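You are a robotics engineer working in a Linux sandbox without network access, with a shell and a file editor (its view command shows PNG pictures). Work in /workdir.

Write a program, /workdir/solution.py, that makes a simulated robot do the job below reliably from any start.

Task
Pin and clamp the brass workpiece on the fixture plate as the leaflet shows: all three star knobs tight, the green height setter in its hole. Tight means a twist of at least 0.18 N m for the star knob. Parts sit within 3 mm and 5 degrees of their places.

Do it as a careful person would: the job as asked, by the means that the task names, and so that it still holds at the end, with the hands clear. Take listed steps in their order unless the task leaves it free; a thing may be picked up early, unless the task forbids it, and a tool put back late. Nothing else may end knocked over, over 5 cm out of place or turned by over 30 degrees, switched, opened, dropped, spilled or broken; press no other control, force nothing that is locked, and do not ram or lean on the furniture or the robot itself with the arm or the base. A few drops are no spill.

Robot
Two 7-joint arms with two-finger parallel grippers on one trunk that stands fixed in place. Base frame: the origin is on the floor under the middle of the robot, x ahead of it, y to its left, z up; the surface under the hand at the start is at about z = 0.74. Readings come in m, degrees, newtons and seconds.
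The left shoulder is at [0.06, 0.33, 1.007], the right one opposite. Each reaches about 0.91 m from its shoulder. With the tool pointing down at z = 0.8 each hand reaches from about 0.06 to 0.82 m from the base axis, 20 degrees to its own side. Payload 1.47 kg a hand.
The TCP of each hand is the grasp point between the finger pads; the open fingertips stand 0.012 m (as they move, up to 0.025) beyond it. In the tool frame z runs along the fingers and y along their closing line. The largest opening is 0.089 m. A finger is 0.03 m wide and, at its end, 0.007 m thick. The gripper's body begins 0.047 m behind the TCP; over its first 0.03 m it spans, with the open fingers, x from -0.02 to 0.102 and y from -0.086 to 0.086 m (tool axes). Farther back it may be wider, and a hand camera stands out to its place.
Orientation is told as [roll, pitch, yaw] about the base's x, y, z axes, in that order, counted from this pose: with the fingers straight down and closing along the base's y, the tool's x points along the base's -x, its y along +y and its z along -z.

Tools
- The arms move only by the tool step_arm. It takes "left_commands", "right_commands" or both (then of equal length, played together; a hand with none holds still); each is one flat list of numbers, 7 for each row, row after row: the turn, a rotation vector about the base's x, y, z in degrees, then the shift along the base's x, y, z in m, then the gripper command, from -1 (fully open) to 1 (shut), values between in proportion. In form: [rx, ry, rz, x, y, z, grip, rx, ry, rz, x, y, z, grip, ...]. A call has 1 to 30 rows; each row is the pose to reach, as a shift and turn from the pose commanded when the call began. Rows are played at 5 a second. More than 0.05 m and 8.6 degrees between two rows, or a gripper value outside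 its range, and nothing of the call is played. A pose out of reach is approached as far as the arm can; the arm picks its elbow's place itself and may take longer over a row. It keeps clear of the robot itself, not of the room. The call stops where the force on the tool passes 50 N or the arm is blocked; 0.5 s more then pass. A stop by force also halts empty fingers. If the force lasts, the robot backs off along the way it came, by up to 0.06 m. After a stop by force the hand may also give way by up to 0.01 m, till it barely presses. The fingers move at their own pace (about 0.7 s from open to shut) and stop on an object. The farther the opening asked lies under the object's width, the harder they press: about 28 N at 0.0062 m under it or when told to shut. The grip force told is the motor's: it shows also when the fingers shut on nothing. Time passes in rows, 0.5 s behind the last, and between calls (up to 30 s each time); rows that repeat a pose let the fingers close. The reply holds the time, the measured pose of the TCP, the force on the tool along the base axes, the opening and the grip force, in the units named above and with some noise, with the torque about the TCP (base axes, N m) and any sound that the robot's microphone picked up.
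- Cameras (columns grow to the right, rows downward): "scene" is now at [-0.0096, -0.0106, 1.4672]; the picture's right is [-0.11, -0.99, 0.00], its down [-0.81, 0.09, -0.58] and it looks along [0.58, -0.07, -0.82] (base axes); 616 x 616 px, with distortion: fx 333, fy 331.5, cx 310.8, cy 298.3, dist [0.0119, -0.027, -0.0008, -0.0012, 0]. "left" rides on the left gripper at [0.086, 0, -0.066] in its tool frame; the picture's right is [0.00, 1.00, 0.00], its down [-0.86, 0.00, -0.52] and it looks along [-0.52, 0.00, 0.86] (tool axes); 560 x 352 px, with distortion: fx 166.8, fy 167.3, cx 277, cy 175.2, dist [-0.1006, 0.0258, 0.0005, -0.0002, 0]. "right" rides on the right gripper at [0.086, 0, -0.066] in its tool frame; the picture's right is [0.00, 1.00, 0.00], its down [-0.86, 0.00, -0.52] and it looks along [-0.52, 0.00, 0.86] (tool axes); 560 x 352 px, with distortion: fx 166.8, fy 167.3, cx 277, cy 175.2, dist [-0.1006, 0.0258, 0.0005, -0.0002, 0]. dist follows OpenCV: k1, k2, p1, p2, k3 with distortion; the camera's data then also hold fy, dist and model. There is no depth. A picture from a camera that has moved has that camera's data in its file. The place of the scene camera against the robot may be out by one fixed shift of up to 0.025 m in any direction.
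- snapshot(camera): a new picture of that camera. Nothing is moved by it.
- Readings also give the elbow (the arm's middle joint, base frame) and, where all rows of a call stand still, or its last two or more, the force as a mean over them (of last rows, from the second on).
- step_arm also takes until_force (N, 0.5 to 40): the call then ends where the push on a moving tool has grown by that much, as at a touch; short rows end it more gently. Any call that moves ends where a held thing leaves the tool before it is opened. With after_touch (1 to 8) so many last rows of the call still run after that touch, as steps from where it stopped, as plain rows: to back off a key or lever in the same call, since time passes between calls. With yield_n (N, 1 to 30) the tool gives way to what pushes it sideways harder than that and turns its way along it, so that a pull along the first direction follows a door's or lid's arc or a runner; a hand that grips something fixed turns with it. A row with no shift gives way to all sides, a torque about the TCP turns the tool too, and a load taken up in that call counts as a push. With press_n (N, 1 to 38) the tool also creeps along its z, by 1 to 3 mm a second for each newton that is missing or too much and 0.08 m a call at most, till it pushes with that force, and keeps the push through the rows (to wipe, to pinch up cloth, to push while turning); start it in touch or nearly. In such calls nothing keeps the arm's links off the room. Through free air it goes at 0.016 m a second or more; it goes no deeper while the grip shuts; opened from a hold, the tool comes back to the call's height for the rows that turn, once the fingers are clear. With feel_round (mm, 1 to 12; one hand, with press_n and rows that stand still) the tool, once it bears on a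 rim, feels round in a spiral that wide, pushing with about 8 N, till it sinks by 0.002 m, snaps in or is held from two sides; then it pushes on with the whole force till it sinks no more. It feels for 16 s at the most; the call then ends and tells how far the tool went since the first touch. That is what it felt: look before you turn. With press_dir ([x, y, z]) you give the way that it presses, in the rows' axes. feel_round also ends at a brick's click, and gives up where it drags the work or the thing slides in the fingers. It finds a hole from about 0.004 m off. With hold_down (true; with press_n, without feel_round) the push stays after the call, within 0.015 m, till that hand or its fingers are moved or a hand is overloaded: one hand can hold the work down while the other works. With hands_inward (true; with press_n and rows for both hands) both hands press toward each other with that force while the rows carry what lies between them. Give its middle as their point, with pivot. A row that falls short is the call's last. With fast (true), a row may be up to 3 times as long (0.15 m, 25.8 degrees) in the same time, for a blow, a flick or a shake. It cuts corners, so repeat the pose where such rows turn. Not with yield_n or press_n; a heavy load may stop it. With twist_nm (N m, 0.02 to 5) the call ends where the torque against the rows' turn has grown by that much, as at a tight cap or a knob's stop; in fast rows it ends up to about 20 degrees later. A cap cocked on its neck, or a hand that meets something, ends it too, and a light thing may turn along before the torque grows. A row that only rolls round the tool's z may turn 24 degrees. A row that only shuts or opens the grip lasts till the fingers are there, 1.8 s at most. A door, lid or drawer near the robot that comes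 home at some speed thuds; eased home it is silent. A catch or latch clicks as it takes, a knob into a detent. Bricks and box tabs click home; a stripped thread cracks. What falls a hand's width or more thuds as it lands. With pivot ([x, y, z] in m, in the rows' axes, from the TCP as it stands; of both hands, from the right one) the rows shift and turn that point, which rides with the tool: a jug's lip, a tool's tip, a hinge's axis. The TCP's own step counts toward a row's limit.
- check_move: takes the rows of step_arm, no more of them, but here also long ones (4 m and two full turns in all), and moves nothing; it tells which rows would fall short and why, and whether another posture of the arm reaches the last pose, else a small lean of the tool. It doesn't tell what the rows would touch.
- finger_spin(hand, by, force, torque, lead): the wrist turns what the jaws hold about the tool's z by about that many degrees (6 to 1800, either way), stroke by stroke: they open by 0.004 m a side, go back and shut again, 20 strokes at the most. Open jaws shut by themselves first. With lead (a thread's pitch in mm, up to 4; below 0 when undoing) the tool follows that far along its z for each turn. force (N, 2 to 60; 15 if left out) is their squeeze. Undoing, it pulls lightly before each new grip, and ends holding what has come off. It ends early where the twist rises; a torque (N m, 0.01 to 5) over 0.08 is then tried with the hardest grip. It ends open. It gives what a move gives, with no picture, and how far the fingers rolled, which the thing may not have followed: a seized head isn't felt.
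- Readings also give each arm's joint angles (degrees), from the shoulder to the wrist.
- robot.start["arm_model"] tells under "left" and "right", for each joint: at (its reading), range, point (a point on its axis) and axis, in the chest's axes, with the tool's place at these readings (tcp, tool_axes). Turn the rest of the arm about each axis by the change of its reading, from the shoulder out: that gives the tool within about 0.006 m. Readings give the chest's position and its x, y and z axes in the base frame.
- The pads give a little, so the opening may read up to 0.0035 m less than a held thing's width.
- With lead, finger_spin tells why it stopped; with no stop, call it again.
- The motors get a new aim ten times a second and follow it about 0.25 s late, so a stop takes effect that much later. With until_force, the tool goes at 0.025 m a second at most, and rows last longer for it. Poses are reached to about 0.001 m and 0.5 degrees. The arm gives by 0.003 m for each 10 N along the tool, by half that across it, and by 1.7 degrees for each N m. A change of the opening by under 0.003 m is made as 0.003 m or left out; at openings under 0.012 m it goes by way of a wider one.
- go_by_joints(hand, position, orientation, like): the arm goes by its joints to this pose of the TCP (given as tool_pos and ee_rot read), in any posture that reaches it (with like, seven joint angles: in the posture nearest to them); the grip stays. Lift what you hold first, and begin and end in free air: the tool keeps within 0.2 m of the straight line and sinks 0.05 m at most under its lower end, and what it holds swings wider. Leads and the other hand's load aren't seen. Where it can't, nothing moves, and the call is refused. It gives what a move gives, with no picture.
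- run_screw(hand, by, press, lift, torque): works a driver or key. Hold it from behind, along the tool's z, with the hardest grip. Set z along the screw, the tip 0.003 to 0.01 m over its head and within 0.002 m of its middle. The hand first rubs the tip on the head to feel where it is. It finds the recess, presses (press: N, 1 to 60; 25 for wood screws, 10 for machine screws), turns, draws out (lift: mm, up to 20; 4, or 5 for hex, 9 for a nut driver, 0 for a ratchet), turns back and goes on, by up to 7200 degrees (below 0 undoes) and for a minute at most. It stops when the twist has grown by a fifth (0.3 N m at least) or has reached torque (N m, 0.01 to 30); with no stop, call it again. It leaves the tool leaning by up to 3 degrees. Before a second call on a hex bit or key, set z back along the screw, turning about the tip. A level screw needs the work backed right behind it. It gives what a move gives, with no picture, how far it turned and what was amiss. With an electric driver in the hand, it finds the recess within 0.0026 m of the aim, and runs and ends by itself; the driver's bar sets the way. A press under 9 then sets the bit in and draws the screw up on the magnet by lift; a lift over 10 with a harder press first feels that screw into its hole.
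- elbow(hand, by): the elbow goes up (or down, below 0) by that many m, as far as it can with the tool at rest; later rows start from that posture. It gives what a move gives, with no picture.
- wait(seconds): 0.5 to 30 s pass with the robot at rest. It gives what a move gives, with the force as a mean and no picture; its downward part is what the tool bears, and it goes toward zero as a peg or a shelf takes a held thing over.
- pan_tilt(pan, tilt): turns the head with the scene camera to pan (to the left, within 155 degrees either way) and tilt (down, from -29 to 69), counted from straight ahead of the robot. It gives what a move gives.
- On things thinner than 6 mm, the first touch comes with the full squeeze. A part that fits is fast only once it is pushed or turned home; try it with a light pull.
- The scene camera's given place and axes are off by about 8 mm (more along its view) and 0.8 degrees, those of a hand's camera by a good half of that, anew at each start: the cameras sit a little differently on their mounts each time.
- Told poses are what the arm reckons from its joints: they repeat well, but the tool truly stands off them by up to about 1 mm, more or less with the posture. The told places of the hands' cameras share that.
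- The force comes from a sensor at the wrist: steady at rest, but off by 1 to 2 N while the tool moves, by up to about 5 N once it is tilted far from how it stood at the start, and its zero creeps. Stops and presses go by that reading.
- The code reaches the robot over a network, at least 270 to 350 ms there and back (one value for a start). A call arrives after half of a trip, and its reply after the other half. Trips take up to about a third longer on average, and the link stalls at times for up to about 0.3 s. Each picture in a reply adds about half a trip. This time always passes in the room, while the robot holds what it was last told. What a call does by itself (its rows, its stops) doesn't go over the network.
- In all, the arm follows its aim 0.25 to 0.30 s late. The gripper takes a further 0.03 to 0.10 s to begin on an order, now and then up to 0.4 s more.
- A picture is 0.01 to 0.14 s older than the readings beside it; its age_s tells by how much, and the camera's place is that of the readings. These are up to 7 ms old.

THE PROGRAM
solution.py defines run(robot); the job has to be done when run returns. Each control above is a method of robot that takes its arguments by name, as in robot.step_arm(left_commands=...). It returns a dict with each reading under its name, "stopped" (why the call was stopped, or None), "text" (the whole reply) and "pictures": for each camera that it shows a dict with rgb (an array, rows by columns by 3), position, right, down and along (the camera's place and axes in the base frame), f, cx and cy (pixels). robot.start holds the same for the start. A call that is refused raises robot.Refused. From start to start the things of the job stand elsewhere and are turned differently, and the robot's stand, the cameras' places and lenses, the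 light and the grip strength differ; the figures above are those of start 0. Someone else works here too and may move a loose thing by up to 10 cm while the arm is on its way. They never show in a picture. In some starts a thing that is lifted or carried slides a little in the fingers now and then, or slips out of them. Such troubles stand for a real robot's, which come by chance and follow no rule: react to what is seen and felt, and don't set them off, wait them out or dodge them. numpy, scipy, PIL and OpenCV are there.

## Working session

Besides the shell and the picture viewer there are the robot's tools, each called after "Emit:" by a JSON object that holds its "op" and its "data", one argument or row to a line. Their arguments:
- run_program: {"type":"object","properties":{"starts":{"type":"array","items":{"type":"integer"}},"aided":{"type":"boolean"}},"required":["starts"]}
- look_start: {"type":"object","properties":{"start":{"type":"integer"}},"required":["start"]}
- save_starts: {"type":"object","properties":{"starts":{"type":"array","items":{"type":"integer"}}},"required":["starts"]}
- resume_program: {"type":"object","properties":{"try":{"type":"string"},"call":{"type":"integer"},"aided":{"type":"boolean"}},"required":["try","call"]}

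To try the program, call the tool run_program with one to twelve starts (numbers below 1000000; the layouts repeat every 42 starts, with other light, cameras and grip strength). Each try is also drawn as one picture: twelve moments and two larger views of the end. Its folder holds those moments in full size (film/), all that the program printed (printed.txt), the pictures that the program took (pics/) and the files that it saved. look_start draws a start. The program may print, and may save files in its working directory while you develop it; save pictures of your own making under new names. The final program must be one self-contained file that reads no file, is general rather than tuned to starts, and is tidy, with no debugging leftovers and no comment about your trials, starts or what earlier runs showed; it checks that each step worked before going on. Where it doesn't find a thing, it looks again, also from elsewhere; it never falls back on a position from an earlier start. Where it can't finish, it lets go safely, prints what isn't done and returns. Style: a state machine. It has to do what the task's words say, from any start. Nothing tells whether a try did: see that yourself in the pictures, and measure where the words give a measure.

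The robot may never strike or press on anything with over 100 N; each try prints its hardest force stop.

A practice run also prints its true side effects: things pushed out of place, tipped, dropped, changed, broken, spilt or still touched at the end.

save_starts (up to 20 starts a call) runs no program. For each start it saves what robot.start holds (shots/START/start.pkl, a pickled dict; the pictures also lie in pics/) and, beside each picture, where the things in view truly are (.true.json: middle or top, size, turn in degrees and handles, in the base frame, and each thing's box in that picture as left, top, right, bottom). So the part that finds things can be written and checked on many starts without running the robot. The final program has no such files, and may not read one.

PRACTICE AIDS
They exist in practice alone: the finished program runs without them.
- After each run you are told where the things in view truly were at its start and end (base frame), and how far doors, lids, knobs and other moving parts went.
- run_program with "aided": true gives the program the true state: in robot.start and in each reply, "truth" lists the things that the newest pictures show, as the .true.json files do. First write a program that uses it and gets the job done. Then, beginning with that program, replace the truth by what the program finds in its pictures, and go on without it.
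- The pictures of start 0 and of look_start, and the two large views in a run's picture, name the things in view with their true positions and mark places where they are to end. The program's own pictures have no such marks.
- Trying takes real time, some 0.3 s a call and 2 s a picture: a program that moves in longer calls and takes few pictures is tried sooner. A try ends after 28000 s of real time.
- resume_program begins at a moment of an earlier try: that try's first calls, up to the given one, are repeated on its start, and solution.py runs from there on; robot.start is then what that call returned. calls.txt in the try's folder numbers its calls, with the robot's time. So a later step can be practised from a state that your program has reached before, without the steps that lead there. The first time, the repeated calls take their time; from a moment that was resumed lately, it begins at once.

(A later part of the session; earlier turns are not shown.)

```bash
cd /workdir && cat src/c_work_finder.py
```

```text
# ---------------------------------------------------------------- finding things

# Per shape: its telltale material, whether that faces sideways, the heights (mm) at which to look
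# for it, the size (mm) of its patch, and the point (mm) of the shape that lies under the patch.
SIGNS = {
    PIN_HOLDER: (WOOD, 0, (16,), 25, (0, 0, 8)),
    KNOB_HOLDER: (WOOD, 0, (38,), 20, (0, 0, 19)),
    BOARD: (BROWN, 0, (12, 28), 18, (0, 0, 6)),
    WORKPIECE: (BRASS, 0, (10, 28), 18, (0, 0, 5)),
    CLAMP: (RED, 0, (9, 26), 12, (24, 0, 5)),
    SETTER: (GREEN, 1, (16, 30), 7, (0, 0, 19)),
    KNOB: (PLASTIC, 1, (14, 30), 6, (0, 0, 54)),
    POST: (BLACK, 1, (12, 27), 5, (0, 0, 21)),
    PIN: (STEEL, 0, (11, 27, 36), 3, (0, 0, 18)),
}
EASEL = np.array([X, Z, -Y]).T


def reshaped(mask, how, size):
    return cv2.morphologyEx(mask.astype(np.uint8), how, np.ones((size, size))) > 0


class Thing:
    def __init__(self, shape, pose):
        self.shape, self.pose = shape, pose

    @property
    def centre(self):
        return self.pose(self.shape.centre)

    @property
    def cloud(self):
        return self.pose(self.shape.cloud)


class Ground:
    """The bench tops round the plate, mapped by their materials."""
    CELL = 5 * MM

    def __init__(self, views, plate):
        self.level, self.corner, self.count = plate.p[2], plate.p[:2] - (0.3, 0.66), (150, 260)
        self.points = at_height(self.corner + lattice(*map(np.arange, self.count)) * self.CELL, self.level)
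        for view in views:
            view.clear()
        self.mat_share, beige_share = (self.bare(views, self.points, [m])[0].reshape(self.count) for m in (MAT, BEIGE))
        mat, beige = (reshaped(share > 0.5, cv2.MORPH_OPEN, 4) for share in (self.mat_share, beige_share))
        mat = cv2.fillConvexPoly(mat.astype(np.uint8), cv2.convexHull(cv2.findNonZero(mat.astype(np.uint8))), 1)
        self.map = np.full(self.count, ANY, np.uint8)
        self.map[reshaped(beige, cv2.MORPH_CLOSE, 17) & ~reshaped(mat, cv2.MORPH_DILATE, 7)] = BEIGE
        self.map[reshaped(mat, cv2.MORPH_ERODE, 3)] = MAT
        self.foreign = np.zeros(self.count, bool)

    @staticmethod
    def bare(views, points, materials):
        """Per point, the share of the views that see bench top through it, and their weight."""
        total, weights = 0, 1e-3
        for view in views:
            odds, shows = zip(*(view.evidence(points, m, 0, ANY) for m in materials))
            weight = shows[0] * view.weight(points)
            total, weights = total + weight * (np.max(odds, 0) > -0.3), weights + weight
        return total / weights, weights

    def material_at(self, points):
        cells = np.round((points[..., :2] - self.corner) / self.CELL)
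        inside = ((cells >= 0) & (cells < self.count)).all(-1)
        i, j = np.moveaxis(np.where(inside[..., None], cells, 0).astype(int), -1, 0)
        return np.where(inside & ~self.foreign[i, j], self.map[i, j], ANY)

    def leaflet(self, plate):
        """Where the leaflet's foot covers the mat behind the plate."""
        seen = np.clip(self.mat_share * 3, 0, 1).astype(np.float32)
        depths, sides = lattice(np.arange(-12.5, 60, 5), np.arange(-222.5, 225, 5)).T
        pattern = np.where((depths > 0) & (np.abs(sides) < 210), -1, 1) * np.minimum(1, 20 / np.abs(depths))
        spots = lattice(np.arange(0.12, 0.34, 0.004), np.arange(-0.2, 0.2, 0.008)) + plate.p[:2]
        best = (-np.inf, None)
        for yaw in np.arange(-20, 21, 1.0):
            cells = (spots[:, None] + np.c_[depths, sides] @ turn(Z, -yaw)[:2, :2] * MM - self.corner) / self.CELL
            scores = View.sample(seen, cells[..., ::-1]) @ pattern
            if scores.max() > best[0]:
                axes = turn(Z, yaw) @ EASEL
                best = scores.max(), Pose(np.r_[spots[scores.argmax()], self.level] - axes @ (0.21 * Z), axes)
        return best[1]

    def taken(self, views, known):
        """The cells on which something stands that is not known."""
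        share, weight = self.bare(views, self.points, (MAT, BEIGE))
        taken = (self.map.ravel() != ANY) & (share < 0.2) & (weight > 0.3)
        for thing, lift in itertools.product(known, (0, 15 * MM)):
            taken[taken] = thing.shape.gap(thing.pose.inverse(self.points[taken] + lift * Z)) > 10 * MM
        return reshaped(taken.reshape(self.count), cv2.MORPH_OPEN, 2)

    def rule_out_neighbours(self, views, known):
        self.foreign = reshaped(reshaped(self.taken(views, known), cv2.MORPH_OPEN, 13), cv2.MORPH_DILATE, 9)

    def clutter(self, views, known):
        """Points that fill whatever else stands on the benches."""
        feet = self.points[reshaped(self.taken(views, known), cv2.MORPH_DILATE, 3).ravel()]
        if not len(feet):
            return feet
        columns = feet[:, None] + np.arange(0.004, 0.15, 0.006)[:, None] * Z
        solid = self.bare(views, columns, (MAT, BEIGE))[0] < 0.2
        return columns[np.logical_or.accumulate(solid[:, ::-1], 1)[:, ::-1]]


def nearest_views(views, point, count):
    """The views that show a place best, with their weights."""
    around = point + 12 * MM * np.array([X + Z, Y + Z, Z - X, Z - Y, Z])
    weights = [v.shows(around).mean() * v.weight(point) for v in views]
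    return [(views[i], weights[i]) for i in np.argsort(weights)[::-1][:count] if weights[i] > 0]


def colour_score(shape, places, turns, weighted_views):
    """Per pose, the area (mm²) of the shape's image whose colours speak for it, less the area against it."""
    every = max(1, len(shape.skin) // 260)
    pick = np.random.default_rng(0).permutation(len(shape.skin))[::every]
    points = shape.skin[pick] @ turns.transpose(0, 2, 1) + places[:, None]
    normals = shape.normals[pick] @ turns.transpose(0, 2, 1)
    sideways = (normals[..., 2] < 0.5).astype(int)
    total = np.zeros(len(places))
    for view, weight in weighted_views:
        facing = (unit(view.camera.p - points) * normals).sum(-1)
        pose, point = np.nonzero(facing > 0)
        odds, shows = view.evidence(points[pose, point], shape.colours[pick][point], sideways[pose, point])
        total += weight * np.bincount(pose, odds * shows * facing[pose, point] * shape.areas[pick][point], len(places))
    return total * every / MM ** 2 / (sum(w for _, w in weighted_views) + 0.3)


def climb(shape, pose, weighted_views, spread, rounds=7):
    """Improves a pose's colour score by a narrowing random search; spread is in millimetres and degrees."""
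    chance = np.random.default_rng(1)
    for step in range(rounds):
        moves = chance.normal(size=(28, 6)) * spread * 0.75 ** step
        moves[0] = 0
        for _ in range(2):
            spins = Rotation.from_rotvec(moves[:, 3:], True).as_matrix()
            centre = pose(shape.centre)
            places = centre + moves[:, :3] * MM + spins @ (pose.p - centre)
            scores = colour_score(shape, places, spins @ pose.R, weighted_views)
            best = np.argsort(-scores)
            moves = np.r_[moves[best[:1]], [moves[best[:n]].mean(0) for n in (2, 4, 7)]]
        pose = Pose(places[best[0]], spins[best[0]] @ pose.R)
    return scores[best[0]], pose


def rest_turns(shape):
    """The ways in which a shape may stand, lie or lean."""
    if not shape.round:
        return [turn(Z, yaw) for yaw in range(0, 360 if shape is CLAMP else 180, 15)]
    tilts = {PIN: (90,), POST: (90, 65, 115), SETTER: (90, 65), KNOB: (90, 70, 110, 140)}[shape]
    turns = [turn(Z, yaw) @ turn(X, tilt) for tilt in tilts for yaw in range(0, 360, 20)]
    if shape is KNOB:
        turns += [way @ turn(Z, 30) for way in turns[:18]]
    ends = (0, 180) if shape in (SETTER, KNOB) else (0,)
    return turns + [turn(Z, yaw) @ turn(X, tilt) for tilt in ends for yaw in ((0, 20, 40) if shape is KNOB else (0,))]


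class Finder:
    """Looks for things in a set of views, in which the things known so far are covered."""

    def __init__(self, views, ground, known):
        self.views, self.ground, self.known = views, ground, []
        for view in views:
            view.clear(ground)
        for thing in known:
            self.note(thing)

    def note(self, thing):
        self.known.append(thing)
        for view in self.views:
            view.cover(thing.shape, thing.pose)

    def evidence(self, points, material, sideways, against=None):
        total, weights = 0, 0.3
        for view in self.views:
            odds, shows = view.evidence(points, material, sideways, against)
            weight = shows * view.weight(points)
            total, weights = total + weight * odds, weights + weight
        return total / weights

    def patches(self, shape, low, high, count):
        """The places between two corners where the shape's telltale colour shows most."""
        material, sideways, heights, size, _ = SIGNS[shape]
        step = np.clip(size / 2, 2.5, 6) * MM
        xs, ys = (np.arange(a, b, step) for a, b in zip(low, high))
        grid = lattice(xs, ys)
        layers = [self.evidence(at_height(grid, self.ground.level + h * MM), material, sideways) for h in heights]
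        strength = np.max([cv2.GaussianBlur(np.maximum(layer, 0).reshape(len(xs), -1), (0, 0), size * MM / step * 0.8)
                           for layer in layers], 0)
        peaks = (strength == cv2.dilate(strength, np.ones((7, 7)))) & (strength > 0.08)
        return grid[peaks.ravel()][np.argsort(-strength[peaks])[:count]]

    def floors(self, spot):
        """The heights on which a thing near this spot may rest."""
        tops = [t.pose.p[2] + t.shape.height for t in self.known if t.shape is not LEAFLET
                and t.shape.solids[0].depth(t.pose.inverse([*spot, t.centre[2]])) > -8 * MM]
        return [self.ground.level] + tops + [top - 11 * MM for top in tops]

    def propose(self, shape, spot):
        """The likeliest poses for a shape whose telltale patch lies at this spot."""
        views = nearest_views(self.views, np.r_[spot, self.ground.level + 20 * MM], 8)
        turns = np.array(rest_turns(shape))
        lowest = (turns @ shape.rims[:, :3].T)[:, 2].min(1)
        flat = spot - (turns @ SIGNS[shape][4])[:, :2] * MM
        places = np.concatenate([np.c_[flat, floor - lowest] for floor in self.floors(spot)])
        turns = np.tile(turns, (len(places) // len(turns), 1, 1))
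        order = np.argsort(-colour_score(shape, places, turns, views))
        seeds, along = [], Z if shape.round else X
        for i in order:
            if all(angle_between(turns[i] @ along, turns[j] @ along) > 35 for j in seeds):
                seeds.append(i)
            if len(seeds) == (4 if shape.round else 2):
                break
        reach = SIGNS[shape][3] / 2
        spread = [reach, reach, 2, 7, 7, 7] if shape.round else [reach, reach, 1, 1, 1, 5]
        climbed = [climb(shape, Pose(places[i], turns[i]), views, spread) for i in seeds]
        enough = max(0.7 * max(score for score, _ in climbed), 0.02 * shape.areas.sum() / MM ** 2)
        return [pose for score, pose in climbed if score >= enough]

    def settle(self, shape, pose, slack=2.0):
        """Fits a pose to the edges, and sets it level where it nearly is."""
        views = [v for v, _ in nearest_views(self.views, pose(shape.centre), 8)]
        pose = refine(shape, pose, views, [slack] * 3 + [3 * slack] * 3)
        for direction in (Z, -Z):
            if angle_between(pose.axis, direction) < (10 if shape.round else 2.5):
                pose = pose.turned(swing(pose.axis, direction), pose(shape.centre))
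                lowest = pose(shape.rims[:, :3])[:, 2].min()
                rests = abs(lowest - self.ground.level) < 3 * MM
                pose = pose.shifted(rests * (self.ground.level - lowest) * Z)
                return refine(shape, pose, views, [1, 1, 0.01 if rests else 1, 0.01, 0.01, 3], (2, 1.5))
        return pose

    def merit(self, shape, pose):
        """How well the colours and the edges bear a pose out, each from 0 to 1."""
        views = nearest_views(self.views, pose(shape.centre), 8)
        colour = colour_score(shape, pose.p[None], pose.R[None], views)[0] * MM ** 2 / (shape.areas.sum() / 4)
        counts, shares = np.array([(n * w, s) for v, w in views for n, s in [edge_support(shape, pose, v)]]
                                  + [(1, 0)]).T
        return colour, counts @ shares / counts.sum()

    def find(self, wanted, low, high):
        """Finds the wanted shapes, which may share a colour, between two corners."""
        wanted, found, offers = list(wanted), [], []
        for shape in dict.fromkeys(wanted):
            for spot in self.patches(shape, low, high, 2 * len(wanted) + 2):
                offers.append([*self.offer(shape, spot), shape, spot, len(self.known)])
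        while offers and wanted:
            best = offers.pop(int(np.argmax([offer[0] for offer in offers])))
            worth, pose, shape, spot, age = best
            if worth <= 0 or shape not in wanted:
                continue
            if any(np.linalg.norm(t.centre[:2] - spot) < t.shape.radius + shape.radius for t in self.known[age:]):
                offers.append([*self.offer(shape, spot), shape, spot, len(self.known)])
                continue
            wanted.remove(shape)
            found.append(Thing(shape, pose))
            self.note(found[-1])
        return found

    def find_missing(self, shapes, low, high):
        missing = collections.Counter(shapes) - collections.Counter(thing.shape for thing in self.known)
        return self.find(missing.elements(), low, high)

    def track(self, shape, pose, tool):
        """The pose of a part between the fingers, where it may have slid or pitched."""
        def fit(start):
            found = refine(shape, start, self.views, [3, 1, 3, 1.5, 5, 1.5], basis=tool.R)
            return np.prod(np.maximum(self.merit(shape, found), 0.01)), found
        return fit(pose)[1]

    def worth(self, shape, pose):
        """How much speaks for a shape in this pose; zero where it is not believable."""
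        colour, edges = self.merit(shape, pose)
        rims = pose(shape.rims[:, :3])
        foot = rims[rims[:, 2].argmin()]
        afloat = min(abs(foot[2] - floor) for floor in self.floors(foot[:2]))
        worth = colour * edges ** 2 / (1 + (afloat / (4 * MM)) ** 2)
        log('offer', shape.name, pose(shape.centre), int(angle_between(pose.axis, Z)), '%.1f %.2f %.2f %.3f' % (afloat / MM, colour, edges, worth)) #DEV
        return worth * shape.areas.sum() * (worth > 0.03)

    def offer(self, shape, spot):
        poses = [self.settle(shape, pose) for pose in self.propose(shape, spot)]
        return max([(0, None)] + [(self.worth(shape, pose), pose) for pose in poses], key=lambda offer: offer[0])

    def find_leaflet(self, plate):
        views = [v for v, _ in nearest_views(self.views, plate.p + 0.14 * X, 12)]
        self.note(Thing(LEAFLET, refine(LEAFLET, self.ground.leaflet(plate), views, [3, 6, 0.01, 0.01, 0.01, 1])))
        return self.known[-1]
```

```bash
cd /workdir && cat src/d_motion.py
```

```text
# ---------------------------------------------------------------- arms

DOWN = np.diag([-1.0, 1.0, -1.0])
UPPER_ARM, FOREARM, WRIST_OFFSET, TOOL_LENGTH = 0.2977, 0.3512, 0.076, 0.247
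MAX_STRETCH, MAX_ROLL = 0.643, 168


class Trouble(Exception):
    """A step did not go as planned."""


def tool_axes(direction, yaw):
    return swing(-Z, direction) @ turn(Z, yaw) @ DOWN


def yaw_of(axes):
    upright = swing(axes[:, 2], -Z) @ axes @ DOWN
    return np.degrees(np.arctan2(upright[1, 0], upright[0, 0]))


def wrapped(degrees):
    return (degrees + 180) % 360 - 180


def across(v, axis):
    """The direction of the part of v that is square to the axis."""
    return unit(v - (v @ axis) * axis)


class Link:
    """The robot's controls, with the newest readings."""

    def __init__(self, robot):
        self.robot = robot
        self.reading = robot.start

    def call(self, control, **arguments):
        try:
            reply = getattr(self.robot, control)(**arguments)
        except self.robot.Refused as refusal:
            raise Trouble(f"{control} was refused: {refusal}") from None
        if "left_tool_pos" in reply:
            self.reading = reply
        return reply

    def picture(self, camera):
        return self.call("snapshot", camera=camera)["pictures"][camera]


class Hand:
    """One arm with its gripper and camera. Poses are in the frame in which the plate was measured."""

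    def __init__(self, link, name):
        self.link, self.name = link, name
        self.side = 1 if name == "left" else -1
        self.shoulder = np.array(link.reading["chest position"]) + link.robot.start["arm_model"][name]["point"][0]
        self.rest = Pose((0.36, 0.5 * self.side, 0.98), tool_axes(-Z, 90 * self.side))
        self.bias, self.mount = np.zeros(3), Pose()
        self.aim, self.grip = self.told, -1.0
        self.part, self.in_hand, self.width = None, None, 0
        self.other = None

    def read(self, what):
        return np.array(self.link.reading[f"{self.name}_{what}"], float)

    @property
    def told(self):
        return Pose(self.read("tool_pos"), Rotation.from_euler("xyz", self.read("ee_rot"), True).as_matrix() @ DOWN)

    @property
    def pose(self):
        return self.told.shifted(self.bias)

    @property
    def goal(self):
        return self.aim.shifted(self.bias)

    @property
    def opening(self):
        return float(self.read("width"))

    @property
    def holds(self):
        return self.part is not None and self.opening > 0.6 * self.width

    def posture(self, pose):
        """For a tool pose, with the elbow up: the way from shoulder to wrist, the last joint's angle, wrist and elbow."""
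        behind = pose.p - TOOL_LENGTH * pose.axis
        elbow = self.shoulder + 0.2 * Z
        for _ in range(3):
            inward = across(elbow - behind, pose.axis)
            wrist = behind + WRIST_OFFSET * inward
            stretch, line = np.linalg.norm(wrist - self.shoulder), unit(wrist - self.shoulder)
            along = min(0.999 * UPPER_ARM, (stretch ** 2 + UPPER_ARM ** 2 - FOREARM ** 2) / (2 * stretch))
            elbow = self.shoulder + along * line + np.sqrt(abs(UPPER_ARM ** 2 - along ** 2)) * across(Z, line)
        x, y, _ = inward @ pose.R
        return stretch, self.side * np.degrees(np.arctan2(-y, -x)), wrist, elbow

    def strain(self, pose):
        """What a pose costs the arm; infinite where it is out of reach."""
        stretch, roll, _, _ = self.posture(pose)
        if not 0.25 < stretch < MAX_STRETCH or abs(roll) > MAX_ROLL:
            return np.inf
        return (max(0, stretch - 0.61) / 0.025) ** 2 + max(0, 0.33 - stretch) / 0.04 + max(0, abs(roll) - 135) / 30

    def eased(self, pose, stretch=0.62):
        """The pose, drawn in towards the shoulder as far as the arm needs."""
        while self.posture(pose)[0] > stretch:
            pose = pose.shifted(0.003 * across(self.shoulder - pose.p, Z))
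        return pose

    def cloud(self, pose, opening):
        """Points on the gripper and the forearm."""
        _, _, wrist, elbow = self.posture(pose)
        spine = np.r_[np.linspace(pose.p - 0.3 * pose.axis, wrist, 4), np.linspace(wrist, elbow, 14)]
        return np.r_[pose(gripper_cloud(round(opening, 3))),
                     (spine[:, None] + 0.05 * np.r_[np.eye(3), -np.eye(3)]).reshape(-1, 3)]

    def unwound_yaw(self, pose, roll=None):
        roll = self.posture(pose)[1] if roll is None else roll
        outward = pose.p - TOOL_LENGTH * pose.axis - self.shoulder
        near = np.degrees(np.arctan2(outward[1], outward[0])) + self.side * (roll + 180)
        return near + wrapped(yaw_of(pose.R) - near)

    def path(self, goals, pace=0.045, sweep=8.2):
        """Poses, one for each row, through the goals; the wrist turns the way that its last joint allows."""
        poses, start = [], self.goal
        yaw = self.unwound_yaw(start, self.read("joint angles")[6])
        for goal in goals:
            slight = np.linalg.norm(turn_vector(goal.R @ start.R.T)) < 8 and np.linalg.norm(goal.p - start.p) < 0.08
            end = yaw + wrapped(yaw_of(goal.R) - yaw) if slight else self.unwound_yaw(goal)
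            tip = turn_vector(swing(start.axis, goal.axis))
            count = max(1, int(np.ceil(np.linalg.norm(goal.p - start.p) / pace)),
                        int(np.ceil(np.hypot(np.linalg.norm(tip), end - yaw) / sweep)))
            while True:
                leg = [Pose(start.p + s * (goal.p - start.p), tool_axes(turn(tip, s) @ start.axis, yaw + s * (end - yaw)))
                       for s in np.arange(count + 1) / count]
                if max(np.linalg.norm(turn_vector(b.R @ a.R.T)) for a, b in zip(leg, leg[1:])) <= sweep + 0.1:
                    break
                count += 1
            poses += leg[1:] + [goal]
            start, yaw = goal, end
        return poses

    def play(self, poses, **options):
        """Plays poses as rows; tells why the robot stopped, if it did."""
        poses = [p.shifted(-self.bias) for p in poses]
        while poses:
            rows = []
            for pose in poses[:30]:
                spin = turn_vector(pose.R @ self.aim.R.T)
                if np.linalg.norm(spin) > 170:
                    break
                rows.append([*spin, *(pose.p - self.aim.p), self.grip])
            reply = self.link.call("step_arm", **{f"{self.name}_commands": np.ravel(rows).tolist()}, **options)
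            self.aim, poses = poses[len(rows) - 1], poses[len(rows):]
            miss = np.linalg.norm(self.told.p - self.aim.p), np.linalg.norm(turn_vector(self.told.R @ self.aim.R.T))
            log('      miss', self.name, (self.told.p - self.aim.p) / MM, turn_vector(self.told.R @ self.aim.R.T).round(2), 'F', self.read('force'), 'w', self.opening, 'q', self.read('joint angles'), 'n', self.link.robot.n) #DEV
            if reply["stopped"] or ("out of reach" in reply["text"] and (miss[0] > 2 * MM or miss[1] > 1.5)):
                self.aim = self.told
                return reply["stopped"] or "out of reach"
        return None

        self.grip = float(np.clip(1 - 2 * opening / FULL_OPENING, -1, 1))

    def move(self, *goals, pace=0.045):
        """Goes through free air to the goals."""
        stop = self.play(self.path(goals, pace))
        if stop:
            raise Trouble(f"the {self.name} hand stopped: {stop}")

    def feel(self, *goals, force, pace=0.005):
        """Goes through the goals till the push grows by that force; tells whether it did."""
        stop = self.play(self.path(goals, pace), until_force=force)
        if stop and "as much as was asked" not in stop:
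            raise Trouble(f"the {self.name} hand stopped: {stop}")
        return bool(stop)

    def open_to(self, opening):
        self.set_grip(opening)
        self.play([self.goal])

    def go_by_joints(self, pose):
        """Takes up a pose with the elbow up and the upper arm unrolled."""
        stretch, roll, wrist, elbow = self.posture(pose)
        outward = wrist - self.shoulder
        like = [-self.side * np.degrees(np.arctan2(outward[1], outward[0])), angle_between(elbow - self.shoulder, Z) - 10,
                0, 110, 0, 75, roll]
        self.aim = pose.shifted(-self.bias)
        try:
            self.link.call("go_by_joints", hand=self.name, position=self.aim.p.tolist(), like=like,
                           orientation=Rotation.from_matrix(pose.R @ DOWN).as_euler("xyz", True).tolist())
        finally:
            if np.linalg.norm(self.told.p - self.aim.p) > 2 * MM or angle_between(self.told.R[0], self.aim.R[0]) > 2:
                self.aim = self.told

    def raise_elbow(self):
        """Brings the elbow back up where it has drifted to the side."""
        if abs(self.read("joint angles")[2]) > 25 and abs(self.read("joint angles")[1]) > 12:
            self.link.call("elbow", hand=self.name, by=0.2)
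        if abs(self.read("joint angles")[2]) > 25:
            self.go_by_joints(self.goal)

    def view(self):
        """A picture from this hand's camera, in which both hands are accounted for."""
        view = View(self.link.picture(self.name), self.mount)
        view.camera = view.camera.shifted(self.bias)
        view.arms = [(gripper_shape(h.opening, h is not self), h.pose) for h in (self, self.other)]
        view.clear()
        return view
```

```bash
cd /workdir && cat src/e_planning.py
```

```text
# ---------------------------------------------------------------- planning

# Round parts, in millimetres. From the top: the width gripped, and the heights down to which the fingers may reach.
TOP_GRIPS = {PIN: (12, (16, 21)), POST: (18, (15, 23)), SETTER: (26, (14,)), KNOB: (28, (48.5,))}
# At the foot, to hand them over: the width gripped, and the heights between which the fingers touch.
FOOT_GRIPS = {PIN: (12, 0, 18.5), POST: (18, 11, 20.5), SETTER: (12, 0, 9.8), KNOB: (8, 0, 35)}
# Where they are widest: that width, and between which heights.
WIDEST = {PIN: (12, 0, 36), POST: (18, 11, 33), SETTER: (26, 11, 28), KNOB: (32.5, 50, 64)}
APPROACH = 45 * MM


@functools.cache
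def spins(step):
    return [Pose(R=turn(Z, degrees)) for degrees in range(0, 360, step)]


def ranked(options, extra):
    """Yields (cost, item) pairs, cheapest first, once a further cost that is dear to work out has been added."""
    waiting = []
    for index, (cost, item) in enumerate(sorted(options, key=lambda option: option[0]) + [(np.inf, None)]):
        while waiting and waiting[0][0] <= cost:
            yield heapq.heappop(waiting)[::2]
        if cost == np.inf:
            return
        cost += extra(item)
        if cost < np.inf:
            heapq.heappush(waiting, (cost, index, item))


def cheapest(options, extra):
    return next(ranked(options, extra), (np.inf, None))


def clearance(points, tool, boxes):
    """How near points come to boxes in the tool frame, up to 3 cm."""
    local = tool.inverse(points)
    local = local[((local > boxes.min((0, 1)) - 0.03) & (local < boxes.max((0, 1)) + 0.03)).all(1)]
    return min(np.maximum(low - local, local - high).max(1).min(initial=0.03) for low, high in boxes)


class Grasp:
    """A way to hold a part: the tool's pose in the part's frame, and the jaws' openings. Given in millimetres."""

    def __init__(self, fingertips, approach, closing, width, spare, cost):
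        self.width, self.opening, self.cost = width * MM, (width + spare) * MM, cost + (spare < 10)
        self.tool = Pose(np.multiply(fingertips, MM) - fingertip(self.width) * approach,
                         np.c_[np.cross(closing, approach), closing, approach])
        self.boxes = np.r_[gripper_boxes(self.opening), gripper_boxes(self.width)[[0, 5]]]


def flat_grasps(middle, width, along, shifts):
    """Grasps of a flat part by two sides, at shifts from its middle."""
    grasps = []
    for lean, shift, spare, way in itertools.product((0, 10, -10, 20, -20, 30, -30), shifts, (12, 7), (1, -1)):
        sin, cos = np.sin(np.radians(lean)), np.cos(np.radians(lean))
        ahead = shift + np.sign(lean) * 15 * (abs(lean) / 37 - 1 + cos)
        grasps.append(Grasp(middle * X + ahead * along + (1.8 + 15.5 * abs(sin)) * Z, sin * along - cos * Z,
                            way * np.cross(Z, along), width, spare, (lean / 12) ** 2 + abs(shift) / 4))
    return grasps


@functools.cache
def setting_grasps(shape):
    """Grasps from above, in which a part can be put in its place."""
    if not shape.round:
        return flat_grasps(25, 22, X, (0, -8, 8)) if shape is CLAMP else flat_grasps(0, 56, X, (0,))
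    width, lows = TOP_GRIPS[shape]
    leans, spares = ((0, 3, -3, 6, -6, 9, -9), (15,)) if shape is KNOB else ((0, 10, -10, 20, -20, 30, -30), (12, 7))
    grasps = []
    for lean, low, spare in itertools.product(leans, lows, spares):
        approach = turn(Y, lean) @ -Z
        cost = (abs(lean) if shape is KNOB else (lean / 18) ** 2) + 0.5 * lows.index(low)
        grasps.append(Grasp((8 * approach[0], 0, low + 15.5 * abs(approach[0])), approach, Y, width, spare, cost))
    return grasps


def side_grasps(width, low, high, edges):
    """Grasps of a round part between two heights, with the fingers' upper edge at one of several."""
    grasps = []
    for (slant, past), edge in itertools.product([*itertools.product((0, 15, -15, 30, -30), (2.6, 4.3, 7, 11)),
                                                  (60, 16), (75, 16), (90, 15.5)], edges):
        approach = turn(Y, -slant) @ X
        cos, _, sin = approach
        fingertips = np.array([past - 15.5 * abs(sin), 0, edge - 15.5 * cos + 15 * min(sin, 0)])
        on_axis = np.arange(low + 0.5, high)[:, None] * Z - fingertips
        touch = ((on_axis @ approach < -0.5) & (np.abs(on_axis @ np.cross(Y, approach)) < 15)).sum()
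        if touch >= 7:
            grasps += [Grasp(fingertips, approach, closing, width, spare, 12 / touch + 14 / past ** 2)
                       for closing in (Y, -Y) for spare in (14, 7)]
    return grasps


@functools.cache
def foot_grasps(shape):
    """Grasps of a round part that leave its top free for the other hand."""
    width, low, high = FOOT_GRIPS[shape]
    return side_grasps(width, low, high, (high, high - 12))


@functools.cache
def any_grasps(shape):
    """All grasps that will do to shift a part to a free spot."""
    if shape is CLAMP:
        return flat_grasps(25, 22, X, (0, -12, 12, -24, 22, 29)) + flat_grasps(26, 71, Y, (0, -9, 9))
    if not shape.round:
        return flat_grasps(0, 56, X, (0, -12, 12))
    width, low, high = WIDEST[shape]
    length = shape.height / MM
    endwise = [Grasp((past, shift, length / 2), X, way * Z, length, spare, 3 + abs(shift) / 5 + 14 / past ** 2)
               for past, shift, way, spare in itertools.product((2.6, 4.3), (0, 9, -9), (1, -1), (12, 6))]
    return (setting_grasps(shape) + foot_grasps(shape) + endwise
            + side_grasps(width, low, high, [(low + high) / 2 + 15 + shift for shift in (0, 10)]))


def grips_round(shape, grasp):
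    """The turns about its own axis in which a part may be gripped."""
    return spins(360 if not shape.round else 60 if shape is KNOB and 0.02 < grasp.width < 0.04 else 10)


def at_rest(shape, pose):
    """The nearest attitude in which a part rests on a level top."""
    tilt = angle_between(pose.axis, Z)
    if not shape.round or tilt < 35:
        return swing(pose.axis, Z) @ pose.R
    return swing(pose.axis, -Z if tilt > 155 else across(pose.axis, Z)) @ pose.R


class Place:
    """Where a part is to go; lead is the last stretch, on which it is guided by a hole or a pin."""

    def __init__(self, shape, pose, lead, turns, label=None):
        self.shape, self.pose, self.lead, self.turns, self.label = shape, pose, lead * MM, turns, label
        self.part, self.done = None, False


def leaflet_places(plate):
    """The places of all parts, in the order of the leaflet."""
    steps = [(PIN, (1, 3), -12, 12, 0, "left pin"), (PIN, (1, 5), -12, 12, 0, "right pin"),
             (BOARD, (1, 4), 0, 24, 90, "spoil board"), (WORKPIECE, (1, 4), 12, 12, 90, "workpiece"),
             (POST, (4, 4), -11, 11, 0, "far post"), (POST, (1, 0), -11, 11, 0, "left post"),
             (POST, (1, 8), -11, 11, 0, "right post"),
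             (CLAMP, (4, 4), 22, 9, 180, "far clamp"), (CLAMP, (1, 0), 22, 9, -90, "left clamp"),
             (CLAMP, (1, 8), 22, 9, 90, "right clamp"),
             (KNOB, (3, 4), 0, 32, 0, "far knob"), (KNOB, (1, 1), 0, 32, 0, "left knob"),
             (KNOB, (1, 7), 0, 32, 0, "right knob"),
             (SETTER, (4, 7), -11, 11, 0, "height setter")]
    return [Place(shape, plate @ Pose(np.r_[hole(*cell), level] * MM + PLATE_HEIGHT * Z, turn(Z, yaw)), lead,
                  spins(15 if shape.round else 360 if shape is CLAMP else 180), label)
            for shape, cell, level, lead, yaw, label in steps]


class Planner:
    """Knows what stands on the bench, and finds grasps, ways and viewpoints that keep clear of it."""

    def __init__(self, hands, plate):
        self.hands, self.plate = hands, plate
        self.things, self.clutter, self.ground = [], np.zeros((0, 3)), None
        self.doubt, self.chance = 0, np.random.default_rng(0)

    def obstacles(self, but=(), near=None):
        points = np.concatenate([self.clutter] + [t.cloud for t in self.things if t not in but])
        points = points[points[:, 2] > self.plate.p[2] + MM]
        return points if near is None else points[np.linalg.norm(points - near, axis=1) < 0.25]

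    def room(self, points, tool, boxes):
        corners = np.stack([boxes[:, list(k), range(3)] for k in itertools.product((0, 1), repeat=3)])
        return min(clearance(points, tool, boxes), (corners @ tool.R[2]).min() + tool.p[2] - self.plate.p[2])

    def holding_cost(self, hand, tool, grasp, points, rise):
        """What it costs to come down from a height to a pose, and to work the jaws there among these points."""
        strain = hand.strain(tool.shifted(rise * Z))
        if strain == np.inf or self.room(points, tool, grasp.boxes) < 0:
            return np.inf
        tight = max(0, 5 * MM - self.room(points, tool.shifted(4 * MM * Z), grasp.boxes)) / (2 * MM)
        return strain + hand.strain(tool) / 4 + tight ** 2

    def attitude_cost(self, axes):
        """What a leaning tool costs. After mishaps, chance has a say, so that other ways get tried."""
        if axes[2, 2] > -0.64 or abs(axes[2, 1]) > 0.68:
            return np.inf
        return 7 * (1 + axes[2, 2]) + (axes[2, 1] / 0.3) ** 2 + self.doubt * self.chance.random()

    def picks(self, parts, family, but=()):
        """Yields the ways in which either hand can pick up one of the parts, cheapest first."""
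        options, points = [], {part: self.obstacles((part, *but), part.centre) for part in parts}
        for part in parts:
            poses = [part.pose] + [part.pose @ Pose(PIN.height * Z, turn(X, 180))] * (part.shape is PIN)
            for pose, grasp in itertools.product(poses, family(part.shape)):
                for spin in grips_round(part.shape, grasp):
                    cost = grasp.cost + self.attitude_cost(pose.R @ spin.R @ grasp.tool.R)
                    options += [(cost, SimpleNamespace(hand=hand, part=part, pose=pose, grasp=grasp, held=spin @ grasp.tool))
                                for hand in self.hands if cost < np.inf]
        return ranked(options, lambda p: self.holding_cost(p.hand, p.pose @ p.held, p.grasp, points[p.part], 0.03))

    def setting(self, hand, grasp, held, place, but):
        """The cost, and the best pose for the part, when it is put in a place with this grasp."""
        points, poses = self.obstacles(but, place.pose.p), [place.pose @ spin for spin in place.turns]
        return cheapest([(self.attitude_cost(pose.R @ held.R), pose) for pose in poses],
                        lambda pose: self.holding_cost(hand, pose @ held, grasp, points, place.lead + 0.012))

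    def in_the_way(self, place, loose):
        """The loose parts that lie where a part has to pass on its way into a place."""
        def blocks(part):
            local = place.pose.inverse(part.cloud)
            local[:, 2] = np.where(local[:, 2] > 0, place.shape.height * 0.8, local[:, 2])
            return place.shape.gap(local).min() < 3 * MM
        return [part for part in loose if blocks(part)]

    def plan(self, parts, place, but=()):
        """The cheapest way to bring one of the parts into a place: directly, or else by a handover."""
        setting = functools.cache(lambda hand, grasp, part: self.setting(hand, grasp, grasp.tool, place, (part, *but))[0])
        best = SimpleNamespace(cost=np.inf, pick=None, handover=None, place=place)
        for cost, pick in self.picks(parts, setting_grasps, but):
            if cost >= best.cost:
                break
            if cost + setting(pick.hand, pick.grasp, pick.part) < best.cost:
                best.cost, best.pick = cost + setting(pick.hand, pick.grasp, pick.part), pick
        if best.pick or not place.shape.round:
            return best
        for cost, pick in itertools.islice(self.picks(parts, foot_grasps, but), 120):
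            if cost >= best.cost - 0.5:
                break
            takes = ranked([(cost + grasp.cost, grasp) for grasp in setting_grasps(place.shape)],
                           lambda grasp: setting(pick.hand.other, grasp, pick.part))
            for total, grasp in itertools.islice(takes, 5):
                handover = total < best.cost - 0.5 and self.handover(pick, grasp)
                if handover:
                    best.cost, best.pick, best.handover = total, pick, handover
        return best

    def handover(self, pick, grasp):
        """Where and how the hands can meet so that the other one takes the part over by its top."""
        giver, taker, shape = pick.hand, pick.hand.other, pick.part.shape
        givers_boxes, takers_boxes = gripper_boxes(pick.grasp.opening), gripper_boxes(grasp.opening)
        options = []
        for held in (spin @ grasp.tool for spin in spins(60 if shape is KNOB else 30)):
            gap = min(clearance(held(gripper_cloud(grasp.opening)), pick.held, givers_boxes),
                      clearance(pick.held(gripper_cloud(pick.grasp.opening)), held, takers_boxes))
            bodies = clearance(held(gripper_cloud(grasp.opening)), pick.held, givers_boxes[-4:])
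            if gap < 1.5 * MM or bodies < 15 * MM:
                continue
            apart = unit(pick.held.axis - held.axis)
            down = across(pick.held.axis + held.axis + 1e-3 * pick.held.R[:, 0], apart)
            upright = np.c_[-Z, -giver.side * Y, np.cross(Z, giver.side * Y)] @ np.array([down, apart, np.cross(down, apart)])
            for yaw, pitch, ahead in itertools.product((0, 25, -25), (0, 25, -25, 90, -90, 180), (-0.125, -0.085)):
                axes = turn(Z, yaw) @ turn(Y, pitch) @ upright
                leans = [angle_between(axes @ h.axis, -Z) for h in (pick.held, held)]
                if max(leans) < 100:
                    pose = Pose(np.r_[self.plate.p[0] + ahead, 0, self.plate.p[2]] - axes @ shape.centre, axes)
                    cost = sum(leans) / 30 + abs(yaw) / 40 + 10 * ahead - 30 * bodies
                    options.append((cost, SimpleNamespace(pose=pose, held=held, grasp=grasp)))
        points = self.obstacles((pick.part,))

        def height_cost(meeting):
            for height in (0.08, 0.1, 0.125, 0.15, 0.18):
                pose = meeting.pose.shifted(height * Z)
                strain = giver.strain(pose @ pick.held) + taker.strain(pose @ meeting.held)
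                if strain == np.inf:
                    break
                if min(self.room(points, pose @ pick.held, givers_boxes),
                       self.room(points, pose @ meeting.held, takers_boxes)) > 0.022:
                    meeting.pose = pose
                    return strain + 8 * (height - 0.08)
            return np.inf

        return cheapest(options, height_cost)[1]

    def spare_places(self, part):
        """Free spots on the mat where a part can be put down, or for an upright knob, free holes."""
        attitude = at_rest(part.shape, part.pose)
        if part.shape is KNOB and attitude[2, 2] > 0.5:
            holes = [Place(KNOB, self.plate.shifted(np.r_[hole(*cell), 4] * MM), 12, spins(15))
                     for cell in ((4, 1), (4, 0), (3, 0), (4, 8), (3, 8))]
            return [p for p in holes if not self.in_the_way(p, [t for t in self.things if t.shape in SIGNS and t is not part])]
        ground = self.ground
        free = cv2.distanceTransform((ground.map == MAT).astype(np.uint8), cv2.DIST_L2, 5).ravel() * ground.CELL
        spots = ground.points[free > part.shape.radius + 0.035]
        spots = spots[cKDTree(self.obstacles((part,))[:, :2]).query(spots[:, :2])[0] > part.shape.radius + 0.014]
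        places = []
        while len(spots) and len(places) < 10:
            spot = spots[np.argmin(sum(np.linalg.norm(spots - hand.shoulder, axis=1) ** 4 for hand in self.hands))]
            spots = spots[np.linalg.norm(spots - spot, axis=1) > 0.035]
            places.append(spot)
        return [Place(part.shape, Pose(spot - (axes @ part.shape.centre) * (1, 1, 0)
                                       - (part.shape.rims[:, :3] @ axes[2]).min() * Z, axes), 0, spins(360))
                for spot in places for axes in (turn(Z, yaw) @ attitude for yaw in range(0, 360, 45))]

    def plan_aside(self, part, then=None):
        """A way to put a part down on a free spot; if then is given, so that it can go on from there to that place."""
        checks = 0
        for cost, pick in itertools.islice(self.picks([part], any_grasps), 8):
            for place in self.spare_places(Thing(part.shape, pick.pose)):
                if self.setting(pick.hand, pick.grasp, pick.held, place, (part,))[0] > 4 + cost:
                    continue
                if not then or self.plan([Thing(part.shape, place.pose)], then, (part,)).cost < 6 + checks:
                    return SimpleNamespace(cost=cost, pick=pick, handover=None, place=place)
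                checks += 1
                if checks % 12 == 0:
                    break
        return None

    def route(self, hand, goal, opening):
        """Goals that take a hand, with what it holds, clear of everything to a pose."""
        start, boxes = hand.goal, gripper_boxes(opening)
        if hand.part:
            cloud = hand.in_hand(hand.part.shape.cloud)
            boxes = np.r_[boxes, [[cloud.min(0), cloud.max(0)]]]
        points = np.r_[self.obstacles((hand.part,)), hand.other.cloud(hand.other.pose, hand.other.opening)]
        needs = [self.room(points, pose, boxes) - MM for pose in (start, goal)]
        ways = [[goal]]
        for draw, rise in itertools.product((0, 0.07, 0.15), (0, 0.03, 0.07, 0.12, 0.18)):
            level = max(start.p[2], goal.p[2]) + rise
            ways.append([hand.eased(Pose(np.r_[p.p[:2], level] + draw * across(hand.shoulder - p.p, Z), p.R))
                         for p in (start, goal)] + [goal])
        best = (-np.inf, None)
        for way in ways:
            shortfall = 0
            for pose in hand.path(way, 0.02):
                need = min(0.022, *(n + 0.4 * np.linalg.norm(pose.p - end.p) for n, end in zip(needs, (start, goal))))
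                shortfall = min(shortfall, self.room(points, pose, boxes) - need, MAX_STRETCH + 2 * MM - hand.posture(pose)[0])
                if shortfall < best[0]:
                    break
            if shortfall >= 0:
                return way
            best = max(best, (shortfall, way), key=lambda option: option[0])
        if best[0] < -0.012:
            raise Trouble(f"no clear way for the {hand.name} hand")
        return best[1]

    def viewpoint(self, hand, point, offset, direction, yaw):
        """A clear tool pose that has the point at an offset; it leans, turns and rises as far as it must."""
        axis = np.cross(across(point - hand.shoulder, Z), Z)
        options = []
        for lean, more, rise in itertools.product(range(-10, 61, 5), (0, 15, -15, 30, -30), (0, 0.03, 0.07)):
            axes = tool_axes(turn(axis, lean) @ direction, yaw + more)
            options.append((abs(lean) / 15 + abs(more) / 30 + 30 * rise, Pose(point + rise * Z - axes @ offset, axes)))
        points, boxes = self.obstacles(), gripper_boxes(FULL_OPENING)
        return cheapest(options, lambda pose: hand.strain(pose) + (0 if self.room(points, pose, boxes) > 0.025 else np.inf))[1]

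    def watch_pose(self, worker, tools, point):
        """A pose from which the other hand sees a point from the side, while the worker goes through these poses."""
        hand = worker.other
        sight = unit(tools[0](CAMERA_IN_TOOL) - point)
        homeward = across(hand.shoulder - point, Z)
        options = []
        for swivel, elevation, distance, roll in itertools.product(range(-30, 91, 15), (35, 45, 55), (0.08, 0.11, 0.15, 0.2),
                                                                   (0, 45, -45, 90, -90)):
            outward = turn(Z, -hand.side * swivel) @ homeward
            direction = -(np.cos(np.radians(elevation)) * outward + np.sin(np.radians(elevation)) * Z)
            below = across(-Z, direction)
            axes = turn(direction, roll) @ np.c_[below, np.cross(direction, below), direction]
            pose = Pose(point - distance * direction, axes)
            cross = np.linalg.norm(np.cross(sight, unit(pose(CAMERA_IN_TOOL) - point)))
            options.append((20 * distance + 1.5 / max(cross, 0.05) + abs(swivel) / 90, pose))
        points, boxes = self.obstacles((worker.part,), point), gripper_boxes(FULL_OPENING)
        arm = np.concatenate([worker.cloud(tool, worker.opening + 0.012) for tool in tools])
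        screens = [(gripper_shape(worker.opening), tools[0])] + [(t.shape, t.pose) for t in self.things if t is not worker.part]

        def trouble(pose):
            strain, eye = hand.strain(pose), pose(CAMERA_IN_TOOL)
            if strain == np.inf or self.room(points, pose, boxes) < 0.015 or clearance(arm, pose, boxes) < 0.025:
                return np.inf
            return strain + 3 * any(solid.entry(at.inverse(eye), (point - eye) @ at.R) < 1
                                    for shape, at in screens for solid in shape.solids)

        return cheapest(options, trouble)[1]
```

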